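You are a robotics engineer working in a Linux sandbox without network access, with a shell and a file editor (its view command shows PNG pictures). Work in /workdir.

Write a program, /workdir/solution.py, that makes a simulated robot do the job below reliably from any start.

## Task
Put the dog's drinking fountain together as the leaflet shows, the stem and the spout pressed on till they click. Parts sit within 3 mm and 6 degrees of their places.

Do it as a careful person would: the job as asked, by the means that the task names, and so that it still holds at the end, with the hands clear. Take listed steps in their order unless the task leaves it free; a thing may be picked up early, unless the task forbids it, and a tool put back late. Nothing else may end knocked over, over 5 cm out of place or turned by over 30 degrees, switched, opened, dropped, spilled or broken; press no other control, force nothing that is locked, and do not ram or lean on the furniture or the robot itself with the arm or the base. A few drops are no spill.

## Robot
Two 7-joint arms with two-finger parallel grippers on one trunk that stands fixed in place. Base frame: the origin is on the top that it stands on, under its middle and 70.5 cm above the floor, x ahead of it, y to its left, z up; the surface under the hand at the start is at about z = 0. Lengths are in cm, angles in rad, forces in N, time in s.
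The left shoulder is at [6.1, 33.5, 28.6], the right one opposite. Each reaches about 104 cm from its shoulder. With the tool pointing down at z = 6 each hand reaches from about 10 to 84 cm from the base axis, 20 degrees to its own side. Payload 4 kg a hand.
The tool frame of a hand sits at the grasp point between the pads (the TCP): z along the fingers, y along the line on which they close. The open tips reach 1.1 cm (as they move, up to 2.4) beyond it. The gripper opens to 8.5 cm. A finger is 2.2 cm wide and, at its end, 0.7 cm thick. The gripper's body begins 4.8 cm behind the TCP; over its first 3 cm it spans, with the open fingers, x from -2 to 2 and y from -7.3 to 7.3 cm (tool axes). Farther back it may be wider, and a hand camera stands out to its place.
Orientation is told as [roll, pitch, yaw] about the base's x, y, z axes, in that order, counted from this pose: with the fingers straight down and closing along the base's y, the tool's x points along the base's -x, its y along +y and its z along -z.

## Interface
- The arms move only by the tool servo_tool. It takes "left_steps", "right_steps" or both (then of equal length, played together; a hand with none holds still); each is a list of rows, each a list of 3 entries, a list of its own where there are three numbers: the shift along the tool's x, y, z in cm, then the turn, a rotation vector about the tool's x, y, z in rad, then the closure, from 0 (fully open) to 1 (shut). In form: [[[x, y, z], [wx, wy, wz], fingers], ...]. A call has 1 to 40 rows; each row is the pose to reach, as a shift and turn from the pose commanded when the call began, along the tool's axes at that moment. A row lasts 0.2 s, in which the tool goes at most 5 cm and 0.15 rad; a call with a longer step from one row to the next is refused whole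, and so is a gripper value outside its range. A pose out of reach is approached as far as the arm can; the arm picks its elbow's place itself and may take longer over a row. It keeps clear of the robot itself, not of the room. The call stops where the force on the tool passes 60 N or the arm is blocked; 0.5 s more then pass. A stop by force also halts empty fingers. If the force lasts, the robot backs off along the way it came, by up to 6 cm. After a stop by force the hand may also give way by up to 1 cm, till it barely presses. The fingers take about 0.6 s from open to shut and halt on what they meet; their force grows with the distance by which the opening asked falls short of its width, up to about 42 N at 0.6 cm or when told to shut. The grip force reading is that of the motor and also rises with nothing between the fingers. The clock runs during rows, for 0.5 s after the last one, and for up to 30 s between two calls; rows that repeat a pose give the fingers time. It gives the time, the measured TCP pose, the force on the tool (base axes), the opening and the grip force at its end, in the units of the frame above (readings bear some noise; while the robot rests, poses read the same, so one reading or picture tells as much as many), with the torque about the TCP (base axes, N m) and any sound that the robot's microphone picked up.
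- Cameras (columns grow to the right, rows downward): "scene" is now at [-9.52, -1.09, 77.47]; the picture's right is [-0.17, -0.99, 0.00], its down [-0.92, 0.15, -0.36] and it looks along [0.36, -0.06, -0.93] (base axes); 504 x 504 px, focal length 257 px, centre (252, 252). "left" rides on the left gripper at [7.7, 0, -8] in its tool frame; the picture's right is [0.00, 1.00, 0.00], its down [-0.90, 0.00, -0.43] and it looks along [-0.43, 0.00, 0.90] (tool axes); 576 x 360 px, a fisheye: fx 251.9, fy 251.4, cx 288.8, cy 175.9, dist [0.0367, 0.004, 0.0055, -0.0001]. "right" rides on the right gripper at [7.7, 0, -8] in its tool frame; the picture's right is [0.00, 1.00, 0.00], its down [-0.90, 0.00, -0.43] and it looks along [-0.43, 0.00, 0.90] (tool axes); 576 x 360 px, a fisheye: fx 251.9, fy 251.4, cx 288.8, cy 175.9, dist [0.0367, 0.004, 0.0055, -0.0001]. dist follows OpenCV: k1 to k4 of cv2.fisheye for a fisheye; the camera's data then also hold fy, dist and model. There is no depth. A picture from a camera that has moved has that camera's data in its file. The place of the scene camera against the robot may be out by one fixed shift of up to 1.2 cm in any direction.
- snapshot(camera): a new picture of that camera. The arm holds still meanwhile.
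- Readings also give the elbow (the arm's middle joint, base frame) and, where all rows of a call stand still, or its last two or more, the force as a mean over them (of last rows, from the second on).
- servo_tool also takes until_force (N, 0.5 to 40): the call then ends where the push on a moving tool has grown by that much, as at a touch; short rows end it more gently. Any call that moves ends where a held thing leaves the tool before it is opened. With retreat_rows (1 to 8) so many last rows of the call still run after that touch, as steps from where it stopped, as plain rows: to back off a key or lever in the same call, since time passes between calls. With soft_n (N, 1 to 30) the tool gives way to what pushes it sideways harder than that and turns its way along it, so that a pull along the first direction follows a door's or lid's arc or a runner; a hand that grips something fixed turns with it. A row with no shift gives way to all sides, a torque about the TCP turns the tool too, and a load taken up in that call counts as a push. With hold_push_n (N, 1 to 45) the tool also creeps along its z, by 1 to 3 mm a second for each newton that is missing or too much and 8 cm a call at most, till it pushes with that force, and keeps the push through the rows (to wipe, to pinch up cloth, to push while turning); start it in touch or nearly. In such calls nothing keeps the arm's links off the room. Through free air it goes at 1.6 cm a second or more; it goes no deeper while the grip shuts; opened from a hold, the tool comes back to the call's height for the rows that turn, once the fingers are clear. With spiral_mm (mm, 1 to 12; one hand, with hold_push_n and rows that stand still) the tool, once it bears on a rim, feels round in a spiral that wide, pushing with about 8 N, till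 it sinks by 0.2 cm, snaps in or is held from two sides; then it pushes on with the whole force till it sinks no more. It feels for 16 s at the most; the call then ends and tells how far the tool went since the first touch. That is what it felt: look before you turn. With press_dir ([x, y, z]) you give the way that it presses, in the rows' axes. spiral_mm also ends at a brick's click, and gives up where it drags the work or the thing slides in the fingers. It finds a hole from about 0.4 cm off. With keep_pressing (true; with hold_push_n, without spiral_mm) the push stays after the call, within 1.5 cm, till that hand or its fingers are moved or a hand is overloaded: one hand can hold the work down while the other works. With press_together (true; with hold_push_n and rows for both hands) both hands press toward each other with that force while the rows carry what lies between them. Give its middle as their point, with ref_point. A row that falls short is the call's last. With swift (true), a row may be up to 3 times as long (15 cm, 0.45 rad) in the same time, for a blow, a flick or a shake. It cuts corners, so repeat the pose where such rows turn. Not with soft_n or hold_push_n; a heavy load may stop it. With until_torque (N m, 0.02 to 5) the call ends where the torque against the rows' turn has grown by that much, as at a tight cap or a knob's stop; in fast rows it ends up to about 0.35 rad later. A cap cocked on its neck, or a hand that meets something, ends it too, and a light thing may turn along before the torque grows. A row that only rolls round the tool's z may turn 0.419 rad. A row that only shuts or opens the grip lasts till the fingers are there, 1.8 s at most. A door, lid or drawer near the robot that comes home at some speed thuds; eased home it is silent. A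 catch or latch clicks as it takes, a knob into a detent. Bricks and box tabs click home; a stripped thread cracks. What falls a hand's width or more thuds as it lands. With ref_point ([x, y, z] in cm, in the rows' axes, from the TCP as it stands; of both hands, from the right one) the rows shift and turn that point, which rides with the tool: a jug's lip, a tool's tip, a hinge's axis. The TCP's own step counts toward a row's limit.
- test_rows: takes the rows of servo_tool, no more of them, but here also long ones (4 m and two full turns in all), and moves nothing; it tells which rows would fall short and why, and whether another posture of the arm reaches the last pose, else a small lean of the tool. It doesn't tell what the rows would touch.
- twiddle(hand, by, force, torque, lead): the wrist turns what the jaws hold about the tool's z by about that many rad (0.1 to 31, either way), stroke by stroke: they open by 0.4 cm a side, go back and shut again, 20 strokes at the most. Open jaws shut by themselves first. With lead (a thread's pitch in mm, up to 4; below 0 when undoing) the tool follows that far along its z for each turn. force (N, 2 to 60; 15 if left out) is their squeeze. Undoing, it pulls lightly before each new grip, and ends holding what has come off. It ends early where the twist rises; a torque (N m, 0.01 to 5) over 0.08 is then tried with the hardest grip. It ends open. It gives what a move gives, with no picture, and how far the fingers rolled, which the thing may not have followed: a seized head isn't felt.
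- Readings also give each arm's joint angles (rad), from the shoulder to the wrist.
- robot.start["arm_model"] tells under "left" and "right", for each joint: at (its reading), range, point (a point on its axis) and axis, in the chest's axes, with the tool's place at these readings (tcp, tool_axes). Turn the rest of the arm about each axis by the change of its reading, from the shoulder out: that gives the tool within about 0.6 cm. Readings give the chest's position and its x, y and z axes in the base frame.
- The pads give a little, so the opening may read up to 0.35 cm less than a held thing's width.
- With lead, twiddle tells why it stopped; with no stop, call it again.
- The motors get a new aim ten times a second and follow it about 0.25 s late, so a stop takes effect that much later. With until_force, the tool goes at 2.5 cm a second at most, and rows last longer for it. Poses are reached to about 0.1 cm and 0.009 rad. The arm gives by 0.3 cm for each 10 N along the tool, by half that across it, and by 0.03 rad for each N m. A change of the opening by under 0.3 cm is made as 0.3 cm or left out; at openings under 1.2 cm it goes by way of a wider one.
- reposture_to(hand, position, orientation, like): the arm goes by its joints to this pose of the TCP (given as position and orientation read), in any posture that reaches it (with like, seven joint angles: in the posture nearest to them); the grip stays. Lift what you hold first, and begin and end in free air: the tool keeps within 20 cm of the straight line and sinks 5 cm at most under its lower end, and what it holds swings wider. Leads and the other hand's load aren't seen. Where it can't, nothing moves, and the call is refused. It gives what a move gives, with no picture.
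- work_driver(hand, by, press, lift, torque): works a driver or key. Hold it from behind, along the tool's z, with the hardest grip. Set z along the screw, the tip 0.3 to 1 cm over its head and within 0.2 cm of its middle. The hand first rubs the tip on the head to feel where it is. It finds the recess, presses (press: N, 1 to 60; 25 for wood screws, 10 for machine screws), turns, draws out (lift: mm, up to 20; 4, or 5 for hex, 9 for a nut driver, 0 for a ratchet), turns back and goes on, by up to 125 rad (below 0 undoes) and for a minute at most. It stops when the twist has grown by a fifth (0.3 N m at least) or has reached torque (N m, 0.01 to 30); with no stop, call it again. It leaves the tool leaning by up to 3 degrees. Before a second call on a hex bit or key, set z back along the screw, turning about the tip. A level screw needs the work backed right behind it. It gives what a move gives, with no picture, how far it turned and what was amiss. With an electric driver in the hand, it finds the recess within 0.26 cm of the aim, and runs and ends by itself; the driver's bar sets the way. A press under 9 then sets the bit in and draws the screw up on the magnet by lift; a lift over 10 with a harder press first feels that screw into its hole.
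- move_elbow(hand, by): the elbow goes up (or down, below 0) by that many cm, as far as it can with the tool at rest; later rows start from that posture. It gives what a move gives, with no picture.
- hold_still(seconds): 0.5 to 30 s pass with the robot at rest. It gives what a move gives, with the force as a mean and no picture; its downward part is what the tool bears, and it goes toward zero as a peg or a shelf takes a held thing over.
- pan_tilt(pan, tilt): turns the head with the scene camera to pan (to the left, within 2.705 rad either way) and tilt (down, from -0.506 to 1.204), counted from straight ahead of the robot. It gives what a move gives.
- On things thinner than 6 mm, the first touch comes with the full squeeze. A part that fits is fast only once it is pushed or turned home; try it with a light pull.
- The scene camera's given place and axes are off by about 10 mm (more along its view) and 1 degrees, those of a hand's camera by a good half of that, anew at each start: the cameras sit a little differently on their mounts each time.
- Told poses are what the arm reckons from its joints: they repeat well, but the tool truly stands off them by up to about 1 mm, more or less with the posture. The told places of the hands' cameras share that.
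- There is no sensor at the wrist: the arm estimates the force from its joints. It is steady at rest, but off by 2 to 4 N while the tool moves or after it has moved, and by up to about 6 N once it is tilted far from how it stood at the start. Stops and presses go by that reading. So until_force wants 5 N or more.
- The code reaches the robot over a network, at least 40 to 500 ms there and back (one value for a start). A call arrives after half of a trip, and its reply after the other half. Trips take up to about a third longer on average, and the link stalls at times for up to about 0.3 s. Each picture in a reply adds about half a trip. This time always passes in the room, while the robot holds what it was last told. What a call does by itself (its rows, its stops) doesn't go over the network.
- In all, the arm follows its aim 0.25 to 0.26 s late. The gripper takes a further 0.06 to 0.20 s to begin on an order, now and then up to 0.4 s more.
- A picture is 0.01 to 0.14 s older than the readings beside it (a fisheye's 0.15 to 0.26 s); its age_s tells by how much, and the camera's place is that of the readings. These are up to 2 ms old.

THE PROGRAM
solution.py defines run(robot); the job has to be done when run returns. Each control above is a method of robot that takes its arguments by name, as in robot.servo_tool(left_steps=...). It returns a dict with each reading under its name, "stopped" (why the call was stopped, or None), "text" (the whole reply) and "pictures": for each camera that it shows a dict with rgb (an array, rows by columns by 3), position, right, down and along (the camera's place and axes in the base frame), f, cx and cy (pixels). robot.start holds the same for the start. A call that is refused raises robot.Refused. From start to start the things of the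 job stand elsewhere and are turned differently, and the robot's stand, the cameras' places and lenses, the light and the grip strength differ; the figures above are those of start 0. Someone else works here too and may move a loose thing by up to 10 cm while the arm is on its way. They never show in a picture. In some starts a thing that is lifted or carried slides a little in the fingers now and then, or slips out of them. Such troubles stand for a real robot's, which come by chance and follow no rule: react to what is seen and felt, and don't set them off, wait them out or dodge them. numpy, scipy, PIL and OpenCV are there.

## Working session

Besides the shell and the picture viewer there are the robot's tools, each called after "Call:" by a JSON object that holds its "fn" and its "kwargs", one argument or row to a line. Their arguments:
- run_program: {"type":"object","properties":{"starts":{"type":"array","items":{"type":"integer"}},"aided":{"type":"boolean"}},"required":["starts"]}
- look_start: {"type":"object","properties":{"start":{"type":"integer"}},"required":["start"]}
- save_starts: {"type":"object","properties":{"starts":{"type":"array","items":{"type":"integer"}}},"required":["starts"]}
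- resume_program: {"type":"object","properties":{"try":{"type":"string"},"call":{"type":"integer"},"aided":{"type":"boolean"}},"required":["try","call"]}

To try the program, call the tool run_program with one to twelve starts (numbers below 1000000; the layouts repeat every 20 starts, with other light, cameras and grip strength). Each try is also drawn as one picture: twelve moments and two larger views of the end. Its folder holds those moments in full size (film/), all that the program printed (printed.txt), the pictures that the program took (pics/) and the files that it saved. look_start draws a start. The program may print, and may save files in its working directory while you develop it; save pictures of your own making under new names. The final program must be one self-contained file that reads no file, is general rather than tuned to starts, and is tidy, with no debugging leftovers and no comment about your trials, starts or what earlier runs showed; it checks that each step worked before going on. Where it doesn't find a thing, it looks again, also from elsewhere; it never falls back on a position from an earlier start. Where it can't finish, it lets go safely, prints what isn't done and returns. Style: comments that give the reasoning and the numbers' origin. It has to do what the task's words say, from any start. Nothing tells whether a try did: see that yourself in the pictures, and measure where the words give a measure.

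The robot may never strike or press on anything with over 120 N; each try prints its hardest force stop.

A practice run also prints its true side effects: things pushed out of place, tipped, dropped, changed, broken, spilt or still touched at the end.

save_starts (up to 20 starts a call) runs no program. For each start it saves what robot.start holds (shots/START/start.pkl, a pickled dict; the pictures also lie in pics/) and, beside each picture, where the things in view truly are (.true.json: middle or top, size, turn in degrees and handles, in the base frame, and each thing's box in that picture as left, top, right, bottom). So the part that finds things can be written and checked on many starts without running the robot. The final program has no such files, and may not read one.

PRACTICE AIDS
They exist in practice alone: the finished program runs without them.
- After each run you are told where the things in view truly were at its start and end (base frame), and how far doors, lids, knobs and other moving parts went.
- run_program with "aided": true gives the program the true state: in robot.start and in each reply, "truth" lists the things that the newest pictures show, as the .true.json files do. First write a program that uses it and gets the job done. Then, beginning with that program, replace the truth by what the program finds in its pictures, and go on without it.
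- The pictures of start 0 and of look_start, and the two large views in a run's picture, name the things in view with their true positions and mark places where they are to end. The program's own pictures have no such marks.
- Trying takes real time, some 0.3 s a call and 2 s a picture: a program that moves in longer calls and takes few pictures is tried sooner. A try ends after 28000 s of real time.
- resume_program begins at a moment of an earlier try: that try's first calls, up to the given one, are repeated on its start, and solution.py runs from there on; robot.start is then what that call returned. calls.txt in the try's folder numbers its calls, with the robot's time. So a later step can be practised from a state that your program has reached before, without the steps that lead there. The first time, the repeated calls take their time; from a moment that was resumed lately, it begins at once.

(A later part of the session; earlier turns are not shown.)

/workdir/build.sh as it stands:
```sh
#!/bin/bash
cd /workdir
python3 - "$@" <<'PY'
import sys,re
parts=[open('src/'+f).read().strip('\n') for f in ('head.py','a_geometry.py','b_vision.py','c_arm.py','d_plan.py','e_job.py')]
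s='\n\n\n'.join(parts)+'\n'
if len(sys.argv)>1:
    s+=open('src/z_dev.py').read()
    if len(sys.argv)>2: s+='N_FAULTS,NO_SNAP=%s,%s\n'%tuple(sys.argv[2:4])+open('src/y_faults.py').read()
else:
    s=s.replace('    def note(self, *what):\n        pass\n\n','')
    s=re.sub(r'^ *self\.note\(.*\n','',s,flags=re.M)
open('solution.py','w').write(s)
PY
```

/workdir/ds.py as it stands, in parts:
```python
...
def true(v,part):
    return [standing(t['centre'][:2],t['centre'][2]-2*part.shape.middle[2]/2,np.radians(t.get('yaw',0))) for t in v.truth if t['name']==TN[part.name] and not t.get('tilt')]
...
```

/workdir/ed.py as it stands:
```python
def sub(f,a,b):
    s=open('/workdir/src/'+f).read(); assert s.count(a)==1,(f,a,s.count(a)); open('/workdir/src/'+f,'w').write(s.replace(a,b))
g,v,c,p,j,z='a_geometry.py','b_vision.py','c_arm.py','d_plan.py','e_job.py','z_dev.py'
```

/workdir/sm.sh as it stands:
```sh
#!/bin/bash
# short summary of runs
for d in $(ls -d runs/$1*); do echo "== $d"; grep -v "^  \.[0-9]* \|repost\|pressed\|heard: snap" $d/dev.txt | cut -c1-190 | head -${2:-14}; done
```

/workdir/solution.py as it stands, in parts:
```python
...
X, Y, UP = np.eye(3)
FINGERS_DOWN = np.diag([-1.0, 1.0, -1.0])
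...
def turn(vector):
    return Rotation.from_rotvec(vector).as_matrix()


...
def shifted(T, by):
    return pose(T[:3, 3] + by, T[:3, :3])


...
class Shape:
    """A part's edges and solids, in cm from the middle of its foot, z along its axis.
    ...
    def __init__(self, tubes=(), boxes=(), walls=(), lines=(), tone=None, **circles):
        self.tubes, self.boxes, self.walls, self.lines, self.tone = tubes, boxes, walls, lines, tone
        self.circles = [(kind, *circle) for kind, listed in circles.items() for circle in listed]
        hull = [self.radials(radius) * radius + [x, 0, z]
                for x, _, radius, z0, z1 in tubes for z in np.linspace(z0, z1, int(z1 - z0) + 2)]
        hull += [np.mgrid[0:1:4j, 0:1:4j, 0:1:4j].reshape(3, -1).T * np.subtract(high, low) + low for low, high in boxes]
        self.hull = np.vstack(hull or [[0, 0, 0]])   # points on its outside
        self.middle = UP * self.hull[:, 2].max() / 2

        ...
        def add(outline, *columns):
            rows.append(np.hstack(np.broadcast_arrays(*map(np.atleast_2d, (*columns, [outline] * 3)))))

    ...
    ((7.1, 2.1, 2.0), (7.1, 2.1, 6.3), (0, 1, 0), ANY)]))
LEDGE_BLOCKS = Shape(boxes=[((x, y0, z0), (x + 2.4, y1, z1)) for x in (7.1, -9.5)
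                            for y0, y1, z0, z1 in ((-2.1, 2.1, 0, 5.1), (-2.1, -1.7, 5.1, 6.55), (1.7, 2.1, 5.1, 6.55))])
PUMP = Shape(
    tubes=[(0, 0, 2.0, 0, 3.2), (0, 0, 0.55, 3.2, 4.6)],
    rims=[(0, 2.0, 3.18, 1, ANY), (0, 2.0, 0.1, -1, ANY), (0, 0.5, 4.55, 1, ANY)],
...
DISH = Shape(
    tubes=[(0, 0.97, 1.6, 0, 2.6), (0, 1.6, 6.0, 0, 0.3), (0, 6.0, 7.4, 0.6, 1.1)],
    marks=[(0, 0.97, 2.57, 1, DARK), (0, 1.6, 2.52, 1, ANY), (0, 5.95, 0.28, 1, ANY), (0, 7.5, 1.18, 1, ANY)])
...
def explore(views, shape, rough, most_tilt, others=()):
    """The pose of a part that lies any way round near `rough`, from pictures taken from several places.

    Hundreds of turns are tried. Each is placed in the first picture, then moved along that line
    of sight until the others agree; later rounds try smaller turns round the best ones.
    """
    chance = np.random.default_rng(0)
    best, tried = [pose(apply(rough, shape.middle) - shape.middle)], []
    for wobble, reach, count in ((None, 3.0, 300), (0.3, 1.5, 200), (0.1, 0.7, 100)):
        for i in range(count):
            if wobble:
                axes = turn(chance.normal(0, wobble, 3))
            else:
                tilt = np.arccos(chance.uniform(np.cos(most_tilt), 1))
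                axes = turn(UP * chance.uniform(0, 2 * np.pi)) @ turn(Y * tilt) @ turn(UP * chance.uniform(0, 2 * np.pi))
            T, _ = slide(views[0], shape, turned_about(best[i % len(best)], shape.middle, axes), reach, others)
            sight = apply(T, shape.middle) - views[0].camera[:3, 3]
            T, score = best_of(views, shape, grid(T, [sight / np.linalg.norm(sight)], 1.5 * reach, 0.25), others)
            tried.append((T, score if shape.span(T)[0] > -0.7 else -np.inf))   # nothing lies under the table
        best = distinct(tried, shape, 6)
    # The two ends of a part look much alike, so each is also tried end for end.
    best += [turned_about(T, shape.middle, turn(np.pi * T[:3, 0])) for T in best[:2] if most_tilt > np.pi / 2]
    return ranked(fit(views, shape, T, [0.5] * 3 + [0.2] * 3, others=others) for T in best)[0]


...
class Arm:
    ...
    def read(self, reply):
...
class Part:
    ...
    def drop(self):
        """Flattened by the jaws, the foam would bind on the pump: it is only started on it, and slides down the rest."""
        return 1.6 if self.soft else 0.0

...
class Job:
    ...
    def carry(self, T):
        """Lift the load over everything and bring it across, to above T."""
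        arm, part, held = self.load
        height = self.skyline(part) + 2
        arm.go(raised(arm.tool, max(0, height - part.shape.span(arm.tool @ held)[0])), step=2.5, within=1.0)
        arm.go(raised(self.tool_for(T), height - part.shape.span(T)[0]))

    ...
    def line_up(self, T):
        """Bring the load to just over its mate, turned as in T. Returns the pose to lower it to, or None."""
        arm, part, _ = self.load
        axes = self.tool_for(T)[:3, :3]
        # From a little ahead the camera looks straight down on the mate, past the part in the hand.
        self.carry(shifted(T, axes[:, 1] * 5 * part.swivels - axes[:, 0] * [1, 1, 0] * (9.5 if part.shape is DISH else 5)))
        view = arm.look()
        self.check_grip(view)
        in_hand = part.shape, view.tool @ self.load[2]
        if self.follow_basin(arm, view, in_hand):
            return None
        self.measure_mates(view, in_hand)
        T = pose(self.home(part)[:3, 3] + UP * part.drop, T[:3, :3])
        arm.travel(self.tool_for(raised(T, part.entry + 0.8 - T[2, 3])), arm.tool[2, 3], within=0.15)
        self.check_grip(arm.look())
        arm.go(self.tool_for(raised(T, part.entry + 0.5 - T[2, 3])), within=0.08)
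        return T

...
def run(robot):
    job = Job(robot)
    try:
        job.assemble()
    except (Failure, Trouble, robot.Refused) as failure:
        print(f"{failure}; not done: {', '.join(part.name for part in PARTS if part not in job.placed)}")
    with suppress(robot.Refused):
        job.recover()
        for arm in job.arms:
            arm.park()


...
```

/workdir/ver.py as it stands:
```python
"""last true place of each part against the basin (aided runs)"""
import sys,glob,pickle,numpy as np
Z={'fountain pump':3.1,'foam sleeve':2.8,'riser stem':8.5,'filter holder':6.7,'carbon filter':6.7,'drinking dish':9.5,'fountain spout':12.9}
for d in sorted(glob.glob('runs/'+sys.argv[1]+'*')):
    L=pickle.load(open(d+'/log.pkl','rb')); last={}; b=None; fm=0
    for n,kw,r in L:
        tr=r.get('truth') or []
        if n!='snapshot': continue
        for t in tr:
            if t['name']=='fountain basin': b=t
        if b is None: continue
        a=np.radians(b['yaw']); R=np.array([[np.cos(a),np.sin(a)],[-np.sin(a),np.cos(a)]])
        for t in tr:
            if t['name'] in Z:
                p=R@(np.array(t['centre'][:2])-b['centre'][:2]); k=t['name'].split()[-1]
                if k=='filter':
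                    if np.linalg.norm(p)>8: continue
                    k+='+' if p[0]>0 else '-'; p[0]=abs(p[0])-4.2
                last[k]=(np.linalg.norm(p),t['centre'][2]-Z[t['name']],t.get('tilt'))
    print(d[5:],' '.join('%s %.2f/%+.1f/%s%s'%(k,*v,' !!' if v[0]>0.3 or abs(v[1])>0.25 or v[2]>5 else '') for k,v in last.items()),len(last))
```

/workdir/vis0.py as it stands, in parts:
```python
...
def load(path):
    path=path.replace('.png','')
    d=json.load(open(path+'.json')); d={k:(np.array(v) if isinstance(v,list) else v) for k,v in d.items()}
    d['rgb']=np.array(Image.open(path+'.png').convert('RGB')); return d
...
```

Call:
{"fn": "run_program", "kwargs": {
  "starts": [34,3,84,86],
  "aided": true
}}

```text
start 34: the program ran to its end; ended at 536 s after 311 calls; force stops 0; side effects: none; picture: runs/026_start34/film.png
truly, at the start (base frame, cm): fountain basin middle [23.3, -11.4, 3.5], turned -89.0 degrees; fountain pump middle [19.9, 23.6, 2.7], turned -93.0 degrees; foam sleeve middle [20.4, 33.0, 1.6], turned -93.0 degrees; filter holder middle [30.0, 29.0, 1.9], turned -93.0 degrees; drinking dish middle [24.9, -46.7, 1.7], turned -94.0 degrees; carbon filter middle [21.3, -31.9, 1.5], turned -94.0 degrees; carbon filter middle [30.3, -32.5, 1.5], turned -94.0 degrees; riser stem middle [19.4, 15.6, 4.7], turned -93.0 degrees; fountain spout middle [29.4, 14.5, 2.0], turned -93.0 degrees; fountain leaflet middle [49.0, 18.0, 13.3], turned -90.0 degrees; filter tray middle [25.2, -41.7, 0.6], turned -94.0 degrees; coffee dripper middle [45.7, -67.8, 15.9], turned 170.0 degrees; coffee pad middle [35.0, -62.5, 1.8], turned 0.0 degrees; coffee pad middle [35.0, -62.5, 0.6], turned 0.0 degrees; coffee carafe middle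 [45.4, -67.7, 5.8], turned 170.0 degrees
truly, at the end (base frame, cm): fountain basin middle [23.3, -11.4, 3.5], turned -89.0 degrees; filter holder middle [23.4, -11.5, 6.7], turned -89.0 degrees; drinking dish middle [23.4, -11.6, 9.5], turned -33.0 degrees; carbon filter middle [23.5, -15.7, 6.7], turned -165.0 degrees; riser stem middle [23.4, -11.5, 8.5], turned -63.0 degrees; fountain spout middle [23.4, -11.5, 12.9], turned -97.0 degrees; coffee dripper middle [45.7, -67.8, 15.9], turned 170.0 degrees; coffee pad middle [35.0, -62.5, 1.8], turned 0.0 degrees; filter tray middle [25.2, -41.7, 0.6], turned -94.0 degrees; coffee mill crank middle [24.0, -78.7, 19.8], turned to 0.0 degrees (shut 0.0, open 360.0); coffee pad middle [35.0, -62.5, 0.6], turned 0.0 degrees; coffee mill middle [24.0, -72.0, 8.3], turned -90.0 degrees; coffee carafe middle [45.4, -67.7, 5.8], turned 170.0 degrees; coffee mill drawer middle [21.8, -72.0, 3.2], slid to 0.0 (shut 0.0, open 7.5); pump tray middle [25.0, 25.2, 1.2], turned -93.0 degrees; fountain leaflet middle [49.0, 18.0, 13.3], turned -90.0 degrees
truly, parts that move: coffee mill crank turns from 0 (shut) to 360 (open) degrees: 0 at the start, 0 to 0 on the way, 0 at the end; coffee mill drawer slides from 0 (shut) to 75 (open) mm: 0 at the start, 0 to 0 on the way, 0 at the end
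the pump has left the fingers
lowest elbow 32.4 cpu 93 t 536.3

start 3: the program ran to its end; ended at 348 s after 241 calls; force stops 0; side effects: none; picture: runs/026_start3/film.png
truly, at the start (base frame, cm): fountain basin middle [24.5, -7.4, 3.5], turned -90.0 degrees; fountain pump middle [20.4, 27.9, 2.7], turned -90.0 degrees; foam sleeve middle [20.4, 37.4, 1.6], turned -90.0 degrees; filter holder middle [30.2, 33.9, 1.9], turned -90.0 degrees; drinking dish middle [25.2, -39.6, 1.7], turned -92.0 degrees; carbon filter middle [21.1, -25.0, 1.5], turned -92.0 degrees; carbon filter middle [30.1, -25.2, 1.5], turned -92.0 degrees; riser stem middle [20.3, 19.9, 4.7], turned -90.0 degrees; fountain spout middle [30.3, 19.4, 2.0], turned -90.0 degrees; fountain leaflet middle [48.4, 24.2, 13.3], turned -89.0 degrees; filter tray middle [25.3, -34.6, 0.6], turned -92.0 degrees; pump tray middle [25.4, 29.9, 1.2], turned -90.0 degrees; coffee dripper middle [45.7, -62.8, 15.9], turned 170.0 degrees
truly, at the end (base frame, cm): fountain basin middle [24.5, -7.4, 3.5], turned -90.0 degrees; filter holder middle [24.5, -7.4, 6.7], turned -90.0 degrees; drinking dish middle [24.6, -7.5, 9.5], turned -60.0 degrees; carbon filter middle [24.6, -11.7, 6.7], turned 151.0 degrees; riser stem middle [24.5, -7.4, 8.5], turned -56.0 degrees; fountain spout middle [24.5, -7.4, 12.9], turned -90.0 degrees; coffee dripper middle [45.7, -62.8, 15.9], turned 170.0 degrees; coffee mill crank middle [24.0, -73.7, 19.8], turned to 0.0 degrees (shut 0.0, open 360.0); coffee pad middle [35.0, -57.5, 1.8], turned 0.0 degrees; coffee pad middle [35.0, -57.5, 0.6], turned 0.0 degrees; coffee mill middle [24.0, -67.0, 8.3], turned -90.0 degrees; coffee carafe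 middle [45.4, -62.7, 5.8], turned 170.0 degrees; coffee mill drawer middle [21.8, -67.0, 3.2], slid to 0.0 (shut 0.0, open 7.5); filter tray middle [25.3, -34.6, 0.6], turned -92.0 degrees; pump tray middle [25.4, 29.9, 1.2], turned -90.0 degrees; fountain leaflet middle [48.4, 24.2, 13.3], turned -89.0 degrees
truly, parts that move: coffee mill drawer slides from 0 (shut) to 75 (open) mm: 0 at the start, 0 to 0 on the way, 0 at the end; coffee mill crank turns from 0 (shut) to 360 (open) degrees: 0 at the start, 0 to 0 on the way, 0 at the end
the first filter isn't where it was seen
lowest elbow 48.08 cpu 29 t 348.3

start 84: the program ran to its end; ended at 387 s after 244 calls; force stops 0; side effects: none; picture: runs/026_start84/film.png
truly, at the start (base frame, cm): fountain basin middle [24.1, -2.6, 3.5], turned -95.0 degrees; fountain pump middle [19.0, 26.0, 2.7], turned -86.0 degrees; foam sleeve middle [18.4, 35.5, 1.6], turned -86.0 degrees; filter holder middle [28.4, 32.7, 1.9], turned -86.0 degrees; drinking dish middle [24.4, -39.9, 1.7], turned -94.0 degrees; carbon filter middle [20.9, -25.2, 1.5], turned -94.0 degrees; carbon filter middle [29.9, -25.8, 1.5], turned -94.0 degrees; riser stem middle [19.5, 18.1, 4.7], turned -86.0 degrees; fountain spout middle [29.5, 18.2, 2.0], turned -86.0 degrees; fountain leaflet middle [49.0, 23.0, 13.3], turned -90.0 degrees; filter tray middle [24.8, -35.0, 0.6], turned -94.0 degrees; coffee dripper middle [45.7, -62.8, 15.9], turned 170.0 degrees; pump tray middle [23.9, 28.4, 1.2], turned -86.0 degrees; coffee pad middle [35.0, -57.5, 1.8], turned 0.0 degrees; coffee pad middle [35.0, -57.5, 0.6], turned 0.0 degrees; coffee carafe middle [45.4, -62.7, 5.8], turned 170.0 degrees
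truly, at the end (base frame, cm): fountain basin middle [24.1, -2.6, 3.5], turned -95.0 degrees; foam sleeve middle [24.1, -2.6, 2.8], turned -116.0 degrees; filter holder middle [24.1, -2.6, 6.7], turned -95.0 degrees; drinking dish middle [24.1, -2.7, 9.5], turned -49.0 degrees; carbon filter middle [23.8, -6.8, 6.7], turned -165.0 degrees; riser stem middle [24.2, -2.6, 8.5], turned -75.0 degrees; fountain spout middle [24.2, -2.6, 12.9], turned -86.0 degrees; coffee dripper middle [45.7, -62.8, 15.9], turned 170.0 degrees; coffee mill crank middle [24.0, -73.7, 19.8], turned to 0.0 degrees (shut 0.0, open 360.0); coffee pad middle [35.0, -57.5, 1.8], turned 0.0 degrees; coffee pad middle [35.0, -57.5, 0.6], turned 0.0 degrees; coffee mill middle [24.0, -67.0, 8.3], turned -90.0 degrees; coffee carafe middle [45.4, -62.7, 5.8], turned 170.0 degrees; coffee mill drawer middle [21.8, -67.0, 3.2], slid to 0.0 (shut 0.0, open 7.5); filter tray middle [24.8, -35.0, 0.6], turned -94.0 degrees; pump tray middle [23.8, 28.3, 1.2], turned -86.0 degrees
truly, parts that move: coffee mill crank turns from 0 (shut) to 360 (open) degrees: 0 at the start, 0 to 0 on the way, 0 at the end; coffee mill drawer slides from 0 (shut) to 75 (open) mm: 0 at the start, 0 to 0 on the way, 0 at the end
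the filter holder isn't where it was seen
lowest elbow 41.1 cpu 35 t 386.8

start 86: the program ran to its end; ended at 408 s after 227 calls; force stops 0; side effects: none; picture: runs/026_start86/film.png
truly, at the start (base frame, cm): fountain basin middle [27.8, -15.8, 3.5], turned -98.0 degrees; fountain pump middle [23.1, 15.7, 2.7], turned -88.0 degrees; foam sleeve middle [22.6, 25.2, 1.6], turned -88.0 degrees; filter holder middle [32.6, 22.1, 1.9], turned -88.0 degrees; drinking dish middle [29.7, -51.1, 1.7], turned -87.0 degrees; carbon filter middle [24.4, -36.9, 1.5], turned -87.0 degrees; carbon filter middle [33.4, -36.4, 1.5], turned -87.0 degrees; riser stem middle [23.4, 7.7, 4.7], turned -88.0 degrees; fountain spout middle [33.4, 7.7, 2.0], turned -88.0 degrees; coffee dripper middle [50.7, -72.8, 15.9], turned 170.0 degrees; fountain leaflet middle [52.5, 13.8, 13.3], turned -89.0 degrees; coffee carafe middle [50.4, -72.7, 5.8], turned 170.0 degrees; coffee pad middle [40.0, -67.5, 1.8], turned 0.0 degrees; coffee mill crank middle [29.0, -83.7, 19.8], turned to 0.0 degrees (shut 0.0, open 360.0); coffee mill middle [29.0, -77.0, 8.3], turned -90.0 degrees; coffee mill drawer middle [26.8, -77.0, 3.2], slid to 0.0 (shut 0.0, open 7.5)
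truly, at the end (base frame, cm): fountain basin middle [27.8, -15.8, 3.5], turned -98.0 degrees; filter holder middle [27.8, -15.9, 6.7], turned -98.0 degrees; drinking dish middle [27.8, -15.9, 9.5], turned 3.0 degrees; carbon filter middle [27.1, -20.1, 6.7], turned -143.0 degrees; riser stem middle [27.8, -15.8, 8.5], turned -73.0 degrees; fountain spout middle [27.8, -15.8, 12.9], turned -87.0 degrees; filter tray middle [29.4, -46.1, 0.6], turned -87.0 degrees; coffee dripper middle [50.7, -72.8, 15.9], turned 170.0 degrees; coffee pad middle [40.0, -67.5, 1.8], turned 0.0 degrees; coffee pad middle [40.0, -67.5, 0.6], turned 0.0 degrees; coffee mill crank middle [29.0, -83.7, 19.8], turned to 0.0 degrees (shut 0.0, open 360.0); coffee mill middle [29.0, -77.0, 8.3], turned -90.0 degrees; coffee mill drawer middle [26.8, -77.0, 3.2], slid to 0.0 (shut 0.0, open 7.5); coffee carafe middle [50.4, -72.7, 5.8], turned 170.0 degrees; pump tray middle [28.0, 17.9, 1.2], turned -88.0 degrees
truly, parts that move: coffee mill crank turns from 0 (shut) to 360 (open) degrees: 0 at the start, 0 to 0 on the way, 0 at the end; coffee mill drawer slides from 0 (shut) to 75 (open) mm: 0 at the start, 0 to 0 on the way, 0 at the end
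lowest elbow 48.69 cpu 25 t 407.7
```

```bash
cd /workdir && python3 ver.py 026; ./sm.sh 026 12; grep -n "pump" runs/026_start34/dev.txt | cut -c1-170 | head -40
```

```text
026_start3 pump 0.00/+0.0/0 sleeve 0.00/+0.0/0 holder 0.00/+0.0/0 dish 0.14/+0.0/0 stem 0.00/+0.0/0 spout 0.00/+0.0/0 filter+ 0.14/+0.0/0 filter- 0.10/+0.0/0 8
026_start34 pump 0.10/+0.0/0 sleeve 0.10/+0.0/0 holder 0.14/+0.0/0 dish 0.22/+0.0/0 stem 0.14/+0.0/0 spout 0.14/+0.0/0 filter+ 0.16/+0.0/0 filter- 0.03/+0.0/0 8
026_start84 pump 0.10/+0.0/0 sleeve 0.00/+0.0/0 holder 0.00/+0.0/0 dish 0.10/+0.0/0 stem 0.10/+0.0/0 spout 0.10/+0.0/0 filter+ 0.07/+0.0/0 filter- 0.04/+0.0/0 8
026_start86 pump 0.00/+0.0/0 sleeve 0.10/+0.0/0 holder 0.10/+0.0/0 dish 0.10/+0.0/0 stem 0.00/+0.0/0 spout 0.00/+0.0/0 filter+ 0.18/+0.0/0 filter- 0.06/+0.0/0 8
== runs/026_start3
the first filter isn't where it was seen
lowest elbow 48.08 cpu 29 t 348.3
== runs/026_start34
   #36 t=67.3 ['stopped in row 6 (left hand): the held thing left the tool; the commanded pose is now the measured one']
the pump has left the fingers
   #58 t=123.7 ['right hand out of reach, approached as far as the arm can: row 9 (row 9: the arm would meet the other arm; short by 0.3 cm and 0.14 rad)']
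   #59 t=124.5 ['right hand out of reach, approached as far as the arm can: row 1 (row 1: the arm would meet the other arm; short by 0.2 cm and 0.122 rad)']
   #60 t=125.3 ['right hand out of reach, approached as far as the arm can: row 1 (row 1: the arm would meet the other arm; short by 0.2 cm and 0.122 rad)']
   #172 t=340.3 ['the left tool went since the first touch: [0.04, -0.03, -0.77]', 'stopped in row 7 (left hand): it sank and bears again, or is held from two sides; the commanded pose is no
lowest elbow 32.4 cpu 93 t 536.3
== runs/026_start84
   #66 t=105.6 ['stopped in row 7 (left hand): the held thing left the tool; the commanded pose is now the measured one']
   #94 t=155.1 ['the left tool went since the first touch: [0.02, 0.07, -0.04]']
the filter holder isn't where it was seen
lowest elbow 41.1 cpu 35 t 386.8
== runs/026_start86
lowest elbow 48.69 cpu 25 t 407.7
13:  .26 spot pump 0.95 [19.84 23.64  0.4 ] err [-0.06  0.04 -0.  ] tilt 0/0
15:  .30 close pump 0.89 [19.81 23.54  0.39] err [-0.09  0.   -0.01] tilt 2/0
16:  .30 plan pump left yaw 0.26 lean 0.37 cost 1.25 [20.32 23.78  4.3 ]
17:  .32 confirm pump 0.90 [19.79 23.61  0.4 ] err [-0.11  0.01 -0.  ] tilt 0/0
18:  .34 confirm pump 0.88 [19.83 23.59  0.4 ] err [-0.07 -0.01 -0.  ] tilt 0/0
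20:  .39 grip pump 0.00 [-0.89 -0.06  3.84] err [  7.48 -39.07  10.76] tilt 1/90
21:the pump has left the fingers
30:  .43 spot pump 0.71 [20.3  28.41  0.4 ] err [-0.1   0.71  0.3 ] tilt 0/90
31:  .47 close pump 0.60 [20.7  29.06  0.39] err [0.18 1.38 0.29] tilt 3/90
32:  .49 explore pump 0.82 [20.05 25.41  2.56] err [ 0.01 -0.02  0.02] tilt 94/90
33:  .49 plan pump right yaw -1.73 lean -0.00 cost 8.52 [20.51 28.37  3.82]
34:  .53 confirm pump 0.73 [20.2  25.43  2.56] err [ 0.16 -0.01  0.02] tilt 94/90
35:  .55 confirm pump 0.81 [20.23 25.48  2.56] err [0.19 0.05 0.02] tilt 94/90
36:  .56 setdown pump right ('yaw 1.00 lean 0.06 tilt 1.57', array([21.06, 25.58,  2.4 ]))
40:  .67 close pump 0.89 [22.28 24.24  2.44] err [ 0.13 -0.08 -0.13] tilt 94/90
41:  .69 explore pump 0.87 [22.24 24.23  2.43] err [ 0.1  -0.07 -0.09] tilt 93/90
42:  .69 plan pump right yaw -0.71 lean 0.07 cost 7.71 [20.05 26.11  3.71]
44:  .74 confirm pump 0.78 [22.28 24.23  2.43] err [ 0.14 -0.07 -0.09] tilt 93/90
45:  .76 confirm pump 0.78 [22.26 24.26  2.43] err [ 0.12 -0.04 -0.09] tilt 93/90
46:  .77 setdown pump right ('yaw 1.00 lean 0.12 tilt 1.57', array([21.05, 25.58,  2.4 ]))
47:  .87 close pump 0.90 [20.4  25.76  2.41] err [ 0.14 -0.03 -0.07] tilt 92/90
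48:  .89 explore pump 0.90 [20.41 25.72  2.22] err [ 0.15 -0.06 -0.21] tilt 91/90
49:  .89 plan pump right yaw 1.04 lean -0.30 cost 5.54 [18.7  22.79  3.56]
51:  .94 confirm pump 0.85 [20.49 25.88  2.22] err [ 0.23  0.09 -0.21] tilt 91/90
52:  .96 confirm pump 0.94 [20.54 25.96  2.22] err [ 0.28  0.17 -0.21] tilt 91/90
53:  .97 setdown pump right ('yaw -0.00 lean 0.88 tilt 0.40', array([20.71, 23.65,  1.18]))
54:  .107 close pump 0.55 [21.4  23.46  1.72] err [-0.36 -0.1   1.11] tilt 25/0
55:  .109 explore pump 0.87 [20.9  23.52  0.33] err [ 0.12 -0.02 -0.07] tilt 1/0
56:  .109 plan pump right yaw 0.52 lean -0.00 cost 0.44 [20.95 23.6   4.14]
57:  .111 confirm pump 0.92 [20.93 23.6   0.4 ] err [ 0.13  0.   -0.  ] tilt 0/0
58:  .113 confirm pump 0.95 [20.95 23.62  0.4 ] err [ 0.15  0.02 -0.  ] tilt 0/0
59:  .117 grip pump 0.86 [0.01 0.01 3.76] err [ 0.2  -0.07  0.01] tilt 1/0
61:  .119 grip pump 0.86 [ 0.01 -0.    3.77] err [ 0.17 -0.07 -0.02] tilt 1/0
62:  .121 down pump short -0.01 F [ 0.7 -0.8  0. ] at [ 23.48 -11.45   0.79] yaw -0.00 lean -0.00
64:  .127 close pump 0.93 [ 23.28 -11.44   0.66] err [ 0.08 -0.02 -0.14] tilt 3/0
```

```bash
cd /workdir && python3 -c "
from PIL import Image
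im=Image.open('runs/026_start34/film.png'); print(im.size); im.thumbnail((1100,1100)); im.save('v/a.png')"; sed -n 36,45p runs/026_start34/dev.txt | cut -c1-200
```

```text
(1280, 1000)
  .56 setdown pump right ('yaw 1.00 lean 0.06 tilt 1.57', array([21.06, 25.58,  2.4 ]))
   #58 t=123.7 ['right hand out of reach, approached as far as the arm can: row 9 (row 9: the arm would meet the other arm; short by 0.3 cm and 0.14 rad)']
   #59 t=124.5 ['right hand out of reach, approached as far as the arm can: row 1 (row 1: the arm would meet the other arm; short by 0.2 cm and 0.122 rad)']
   #60 t=125.3 ['right hand out of reach, approached as far as the arm can: row 1 (row 1: the arm would meet the other arm; short by 0.2 cm and 0.122 rad)']
  .67 close pump 0.89 [22.28 24.24  2.44] err [ 0.13 -0.08 -0.13] tilt 94/90
  .69 explore pump 0.87 [22.24 24.23  2.43] err [ 0.1  -0.07 -0.09] tilt 93/90
  .69 plan pump right yaw -0.71 lean 0.07 cost 7.71 [20.05 26.11  3.71]
   repost 161.4 right [-1.246, 0.552, -1.826, 1.803, 0.531, 1.503, 2.182] [11.6, -53.81, 64.69]
  .74 confirm pump 0.78 [22.28 24.23  2.43] err [ 0.14 -0.07 -0.09] tilt 93/90
  .76 confirm pump 0.78 [22.26 24.26  2.43] err [ 0.12 -0.04 -0.09] tilt 93/90
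```

View /workdir/v/a.png

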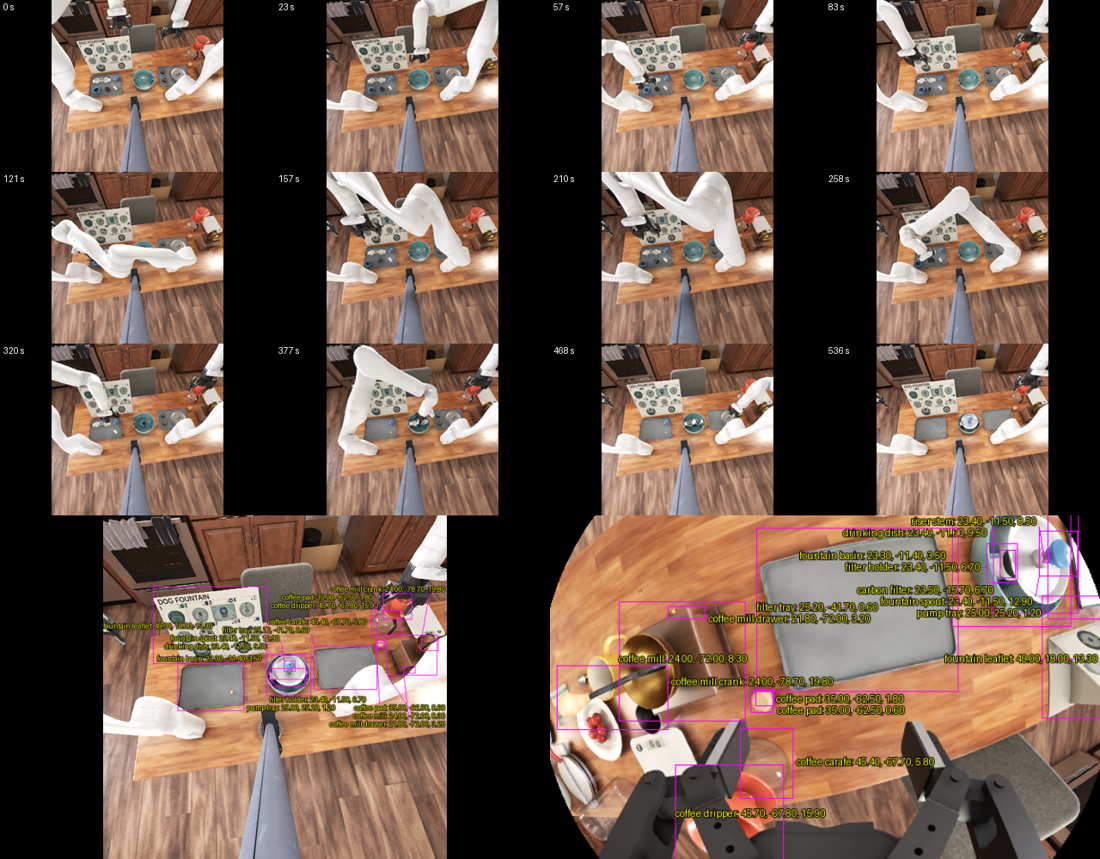

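```bash
cd /workdir && python3 - <<'EOF'
import pickle,numpy as np
from solution import *
L=pickle.load(open('runs/026_start34/log.pkl','rb'))
for i in (56,57,58,60,62):
    r=L[i][2]
    if 'right_position' not in r: continue
    out=[]
    for s in ('left','right'):
        R=Rotation.from_euler('xyz',r[s+'_orientation']).as_matrix()@FINGERS_DOWN
        out.append((s,r[s+'_position'],'wrist',(np.array(r[s+'_position'])-31*R[:,2]).round(0),'elbow',r[s+'_elbow']))
    print(i,L[i][0],*out)
import json,glob
H={}
for f in glob.glob('shots/*/pics/*.true.json'):
    d=json.load(open(f)); d=d if isinstance(d,list) else d.get('things',d)
    for t in d:
        c=t.get('centre') or t.get('middle') or t.get('top'); 
        if 'size' in t: H.setdefault(t['name'],[]).append((*c[:2],c[2]+t['size'][2]/2))
for n,v in H.items():
    v=np.array(v); 
    if v[:,2].max()>12 or abs(v[:,1]).max()>50: print(n,v.min(0).round(),v.max(0).round())
EOF
```

```text
56 servo_tool ('left', [32.01, 49.84, 29.01], 'wrist', array([38., 52., 59.]), 'elbow', [7.6, 59.6, 61.19]) ('right', [20.55, 28.39, 3.81], 'wrist', array([21., 28., 35.]), 'elbow', [1.01, 5.81, 44.18])
57 servo_tool ('left', [32.01, 49.84, 29.01], 'wrist', array([38., 52., 59.]), 'elbow', [7.6, 59.6, 61.19]) ('right', [20.54, 28.36, 14.4], 'wrist', array([21., 28., 45.]), 'elbow', [1.5, 3.6, 48.91])
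58 servo_tool ('left', [32.01, 49.84, 29.01], 'wrist', array([38., 52., 59.]), 'elbow', [7.6, 59.6, 61.19]) ('right', [20.04, 26.47, 14.32], 'wrist', array([21., 26., 45.]), 'elbow', [2.2, 1.51, 52.41])
60 servo_tool ('left', [32.01, 49.84, 29.01], 'wrist', array([38., 52., 59.]), 'elbow', [7.6, 59.6, 61.19]) ('right', [20.04, 26.46, 14.29], 'wrist', array([21., 26., 45.]), 'elbow', [2.2, 1.51, 52.41])
62 servo_tool ('left', [32.01, 49.84, 29.01], 'wrist', array([38., 52., 59.]), 'elbow', [7.6, 59.6, 61.19]) ('right', [20.08, 26.43, 3.77], 'wrist', array([21., 26., 35.]), 'elbow', [2.19, 4.19, 47.99])
drinking dish [ 24. -52.   3.] [ 32. -40.   3.]
fountain leaflet [48. 13. 27.] [54. 24. 27.]
coffee dripper [ 46. -73.  20.] [ 51. -63.  20.]
coffee pad [ 35. -68.   1.] [ 40. -58.   2.]
coffee carafe [ 45. -73.  12.] [ 50. -63.  12.]
coffee mill [ 24. -77.  17.] [ 29. -72.  17.]
cup of coffee beans [ 36. -83.   7.] [ 36. -83.   7.]
mug [ 24. -88.   9.] [ 24. -88.   9.]
```

```bash
cd /workdir && python3 - <<'EOF'
from ed import *
sub(g,"""        hull += [np.mgrid[0:1:4j, 0:1:4j, 0:1:4j].reshape(3, -1).T * np.subtract(high, low) + low for low, high in boxes]
""","""        cube = np.indices((4, 4, 4)).reshape(3, -1).T / 3
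        hull += [low + cube * np.subtract(high, low) for low, high in boxes]
""")
sub(g,"""LEDGE_BLOCKS = Shape(boxes=[((x, y0, z0), (x + 2.4, y1, z1)) for x in (7.1, -9.5)
                            for y0, y1, z0, z1 in ((-2.1, 2.1, 0, 5.1), (-2.1, -1.7, 5.1, 6.55), (1.7, 2.1, 5.1, 6.55))])
""","""LEDGE_BLOCKS = Shape(boxes=[
    ((x, y0, z0), (x + 2.4, y1, z1)) for x in (7.1, -9.5)
    for y0, y1, z0, z1 in ((-2.1, 2.1, 0, 5.1), (-2.1, -1.7, 5.1, 6.55), (1.7, 2.1, 5.1, 6.55))])
""")
sub(v,"""                axes = turn(UP * chance.uniform(0, 2 * np.pi)) @ turn(Y * tilt) @ turn(UP * chance.uniform(0, 2 * np.pi))
""","""                yaw, spin = chance.uniform(0, 2 * np.pi, 2)
                axes = turn(UP * yaw) @ turn(Y * tilt) @ turn(UP * spin)
""")
sub(p,'''"""Flattened by the jaws, the foam would bind on the pump: it is only started on it, and slides down the rest."""''',
 '''"""Flattened by the jaws, the foam would bind on the pump: it is started on it, and slides down the rest."""''')
sub(j,"""        self.carry(shifted(T, axes[:, 1] * 5 * part.swivels - axes[:, 0] * [1, 1, 0] * (9.5 if part.shape is DISH else 5)))
""","""        # The wide dish has to be farther ahead for that, and the holder aside as well.
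        ahead, aside = -axes[:, 0] * [1, 1, 0], axes[:, 1]
        self.carry(shifted(T, ahead * (9.5 if part.shape is DISH else 5) + aside * 5 * part.swivels))
""")
sub(j,"""    except (Failure, Trouble, robot.Refused) as failure:
""","""    except Exception as failure:   # whatever it is, the hands still have to let go and get clear
""")
EOF
./build.sh && awk 'length>120' solution.py; python3 - <<'EOF'
import ast,re
s=open('/workdir/solution.py').read(); t=ast.parse(s)
names=set()
for n in ast.walk(t):
    if isinstance(n,(ast.FunctionDef,ast.ClassDef)): names.add(n.name)
    if isinstance(n,ast.Name) and isinstance(n.ctx,ast.Store): names.add(n.id)
    if isinstance(n,ast.Attribute) and isinstance(n.ctx,ast.Store): names.add(n.attr)
    if isinstance(n,ast.arg): names.add(n.arg)
print([n for n in names if len(re.findall(r'\b'+n+r'\b',s))<2]); print(len(s.splitlines()))
EOF
cd /workdir; ./build.sh dev
```

```text
['run']
1456
```

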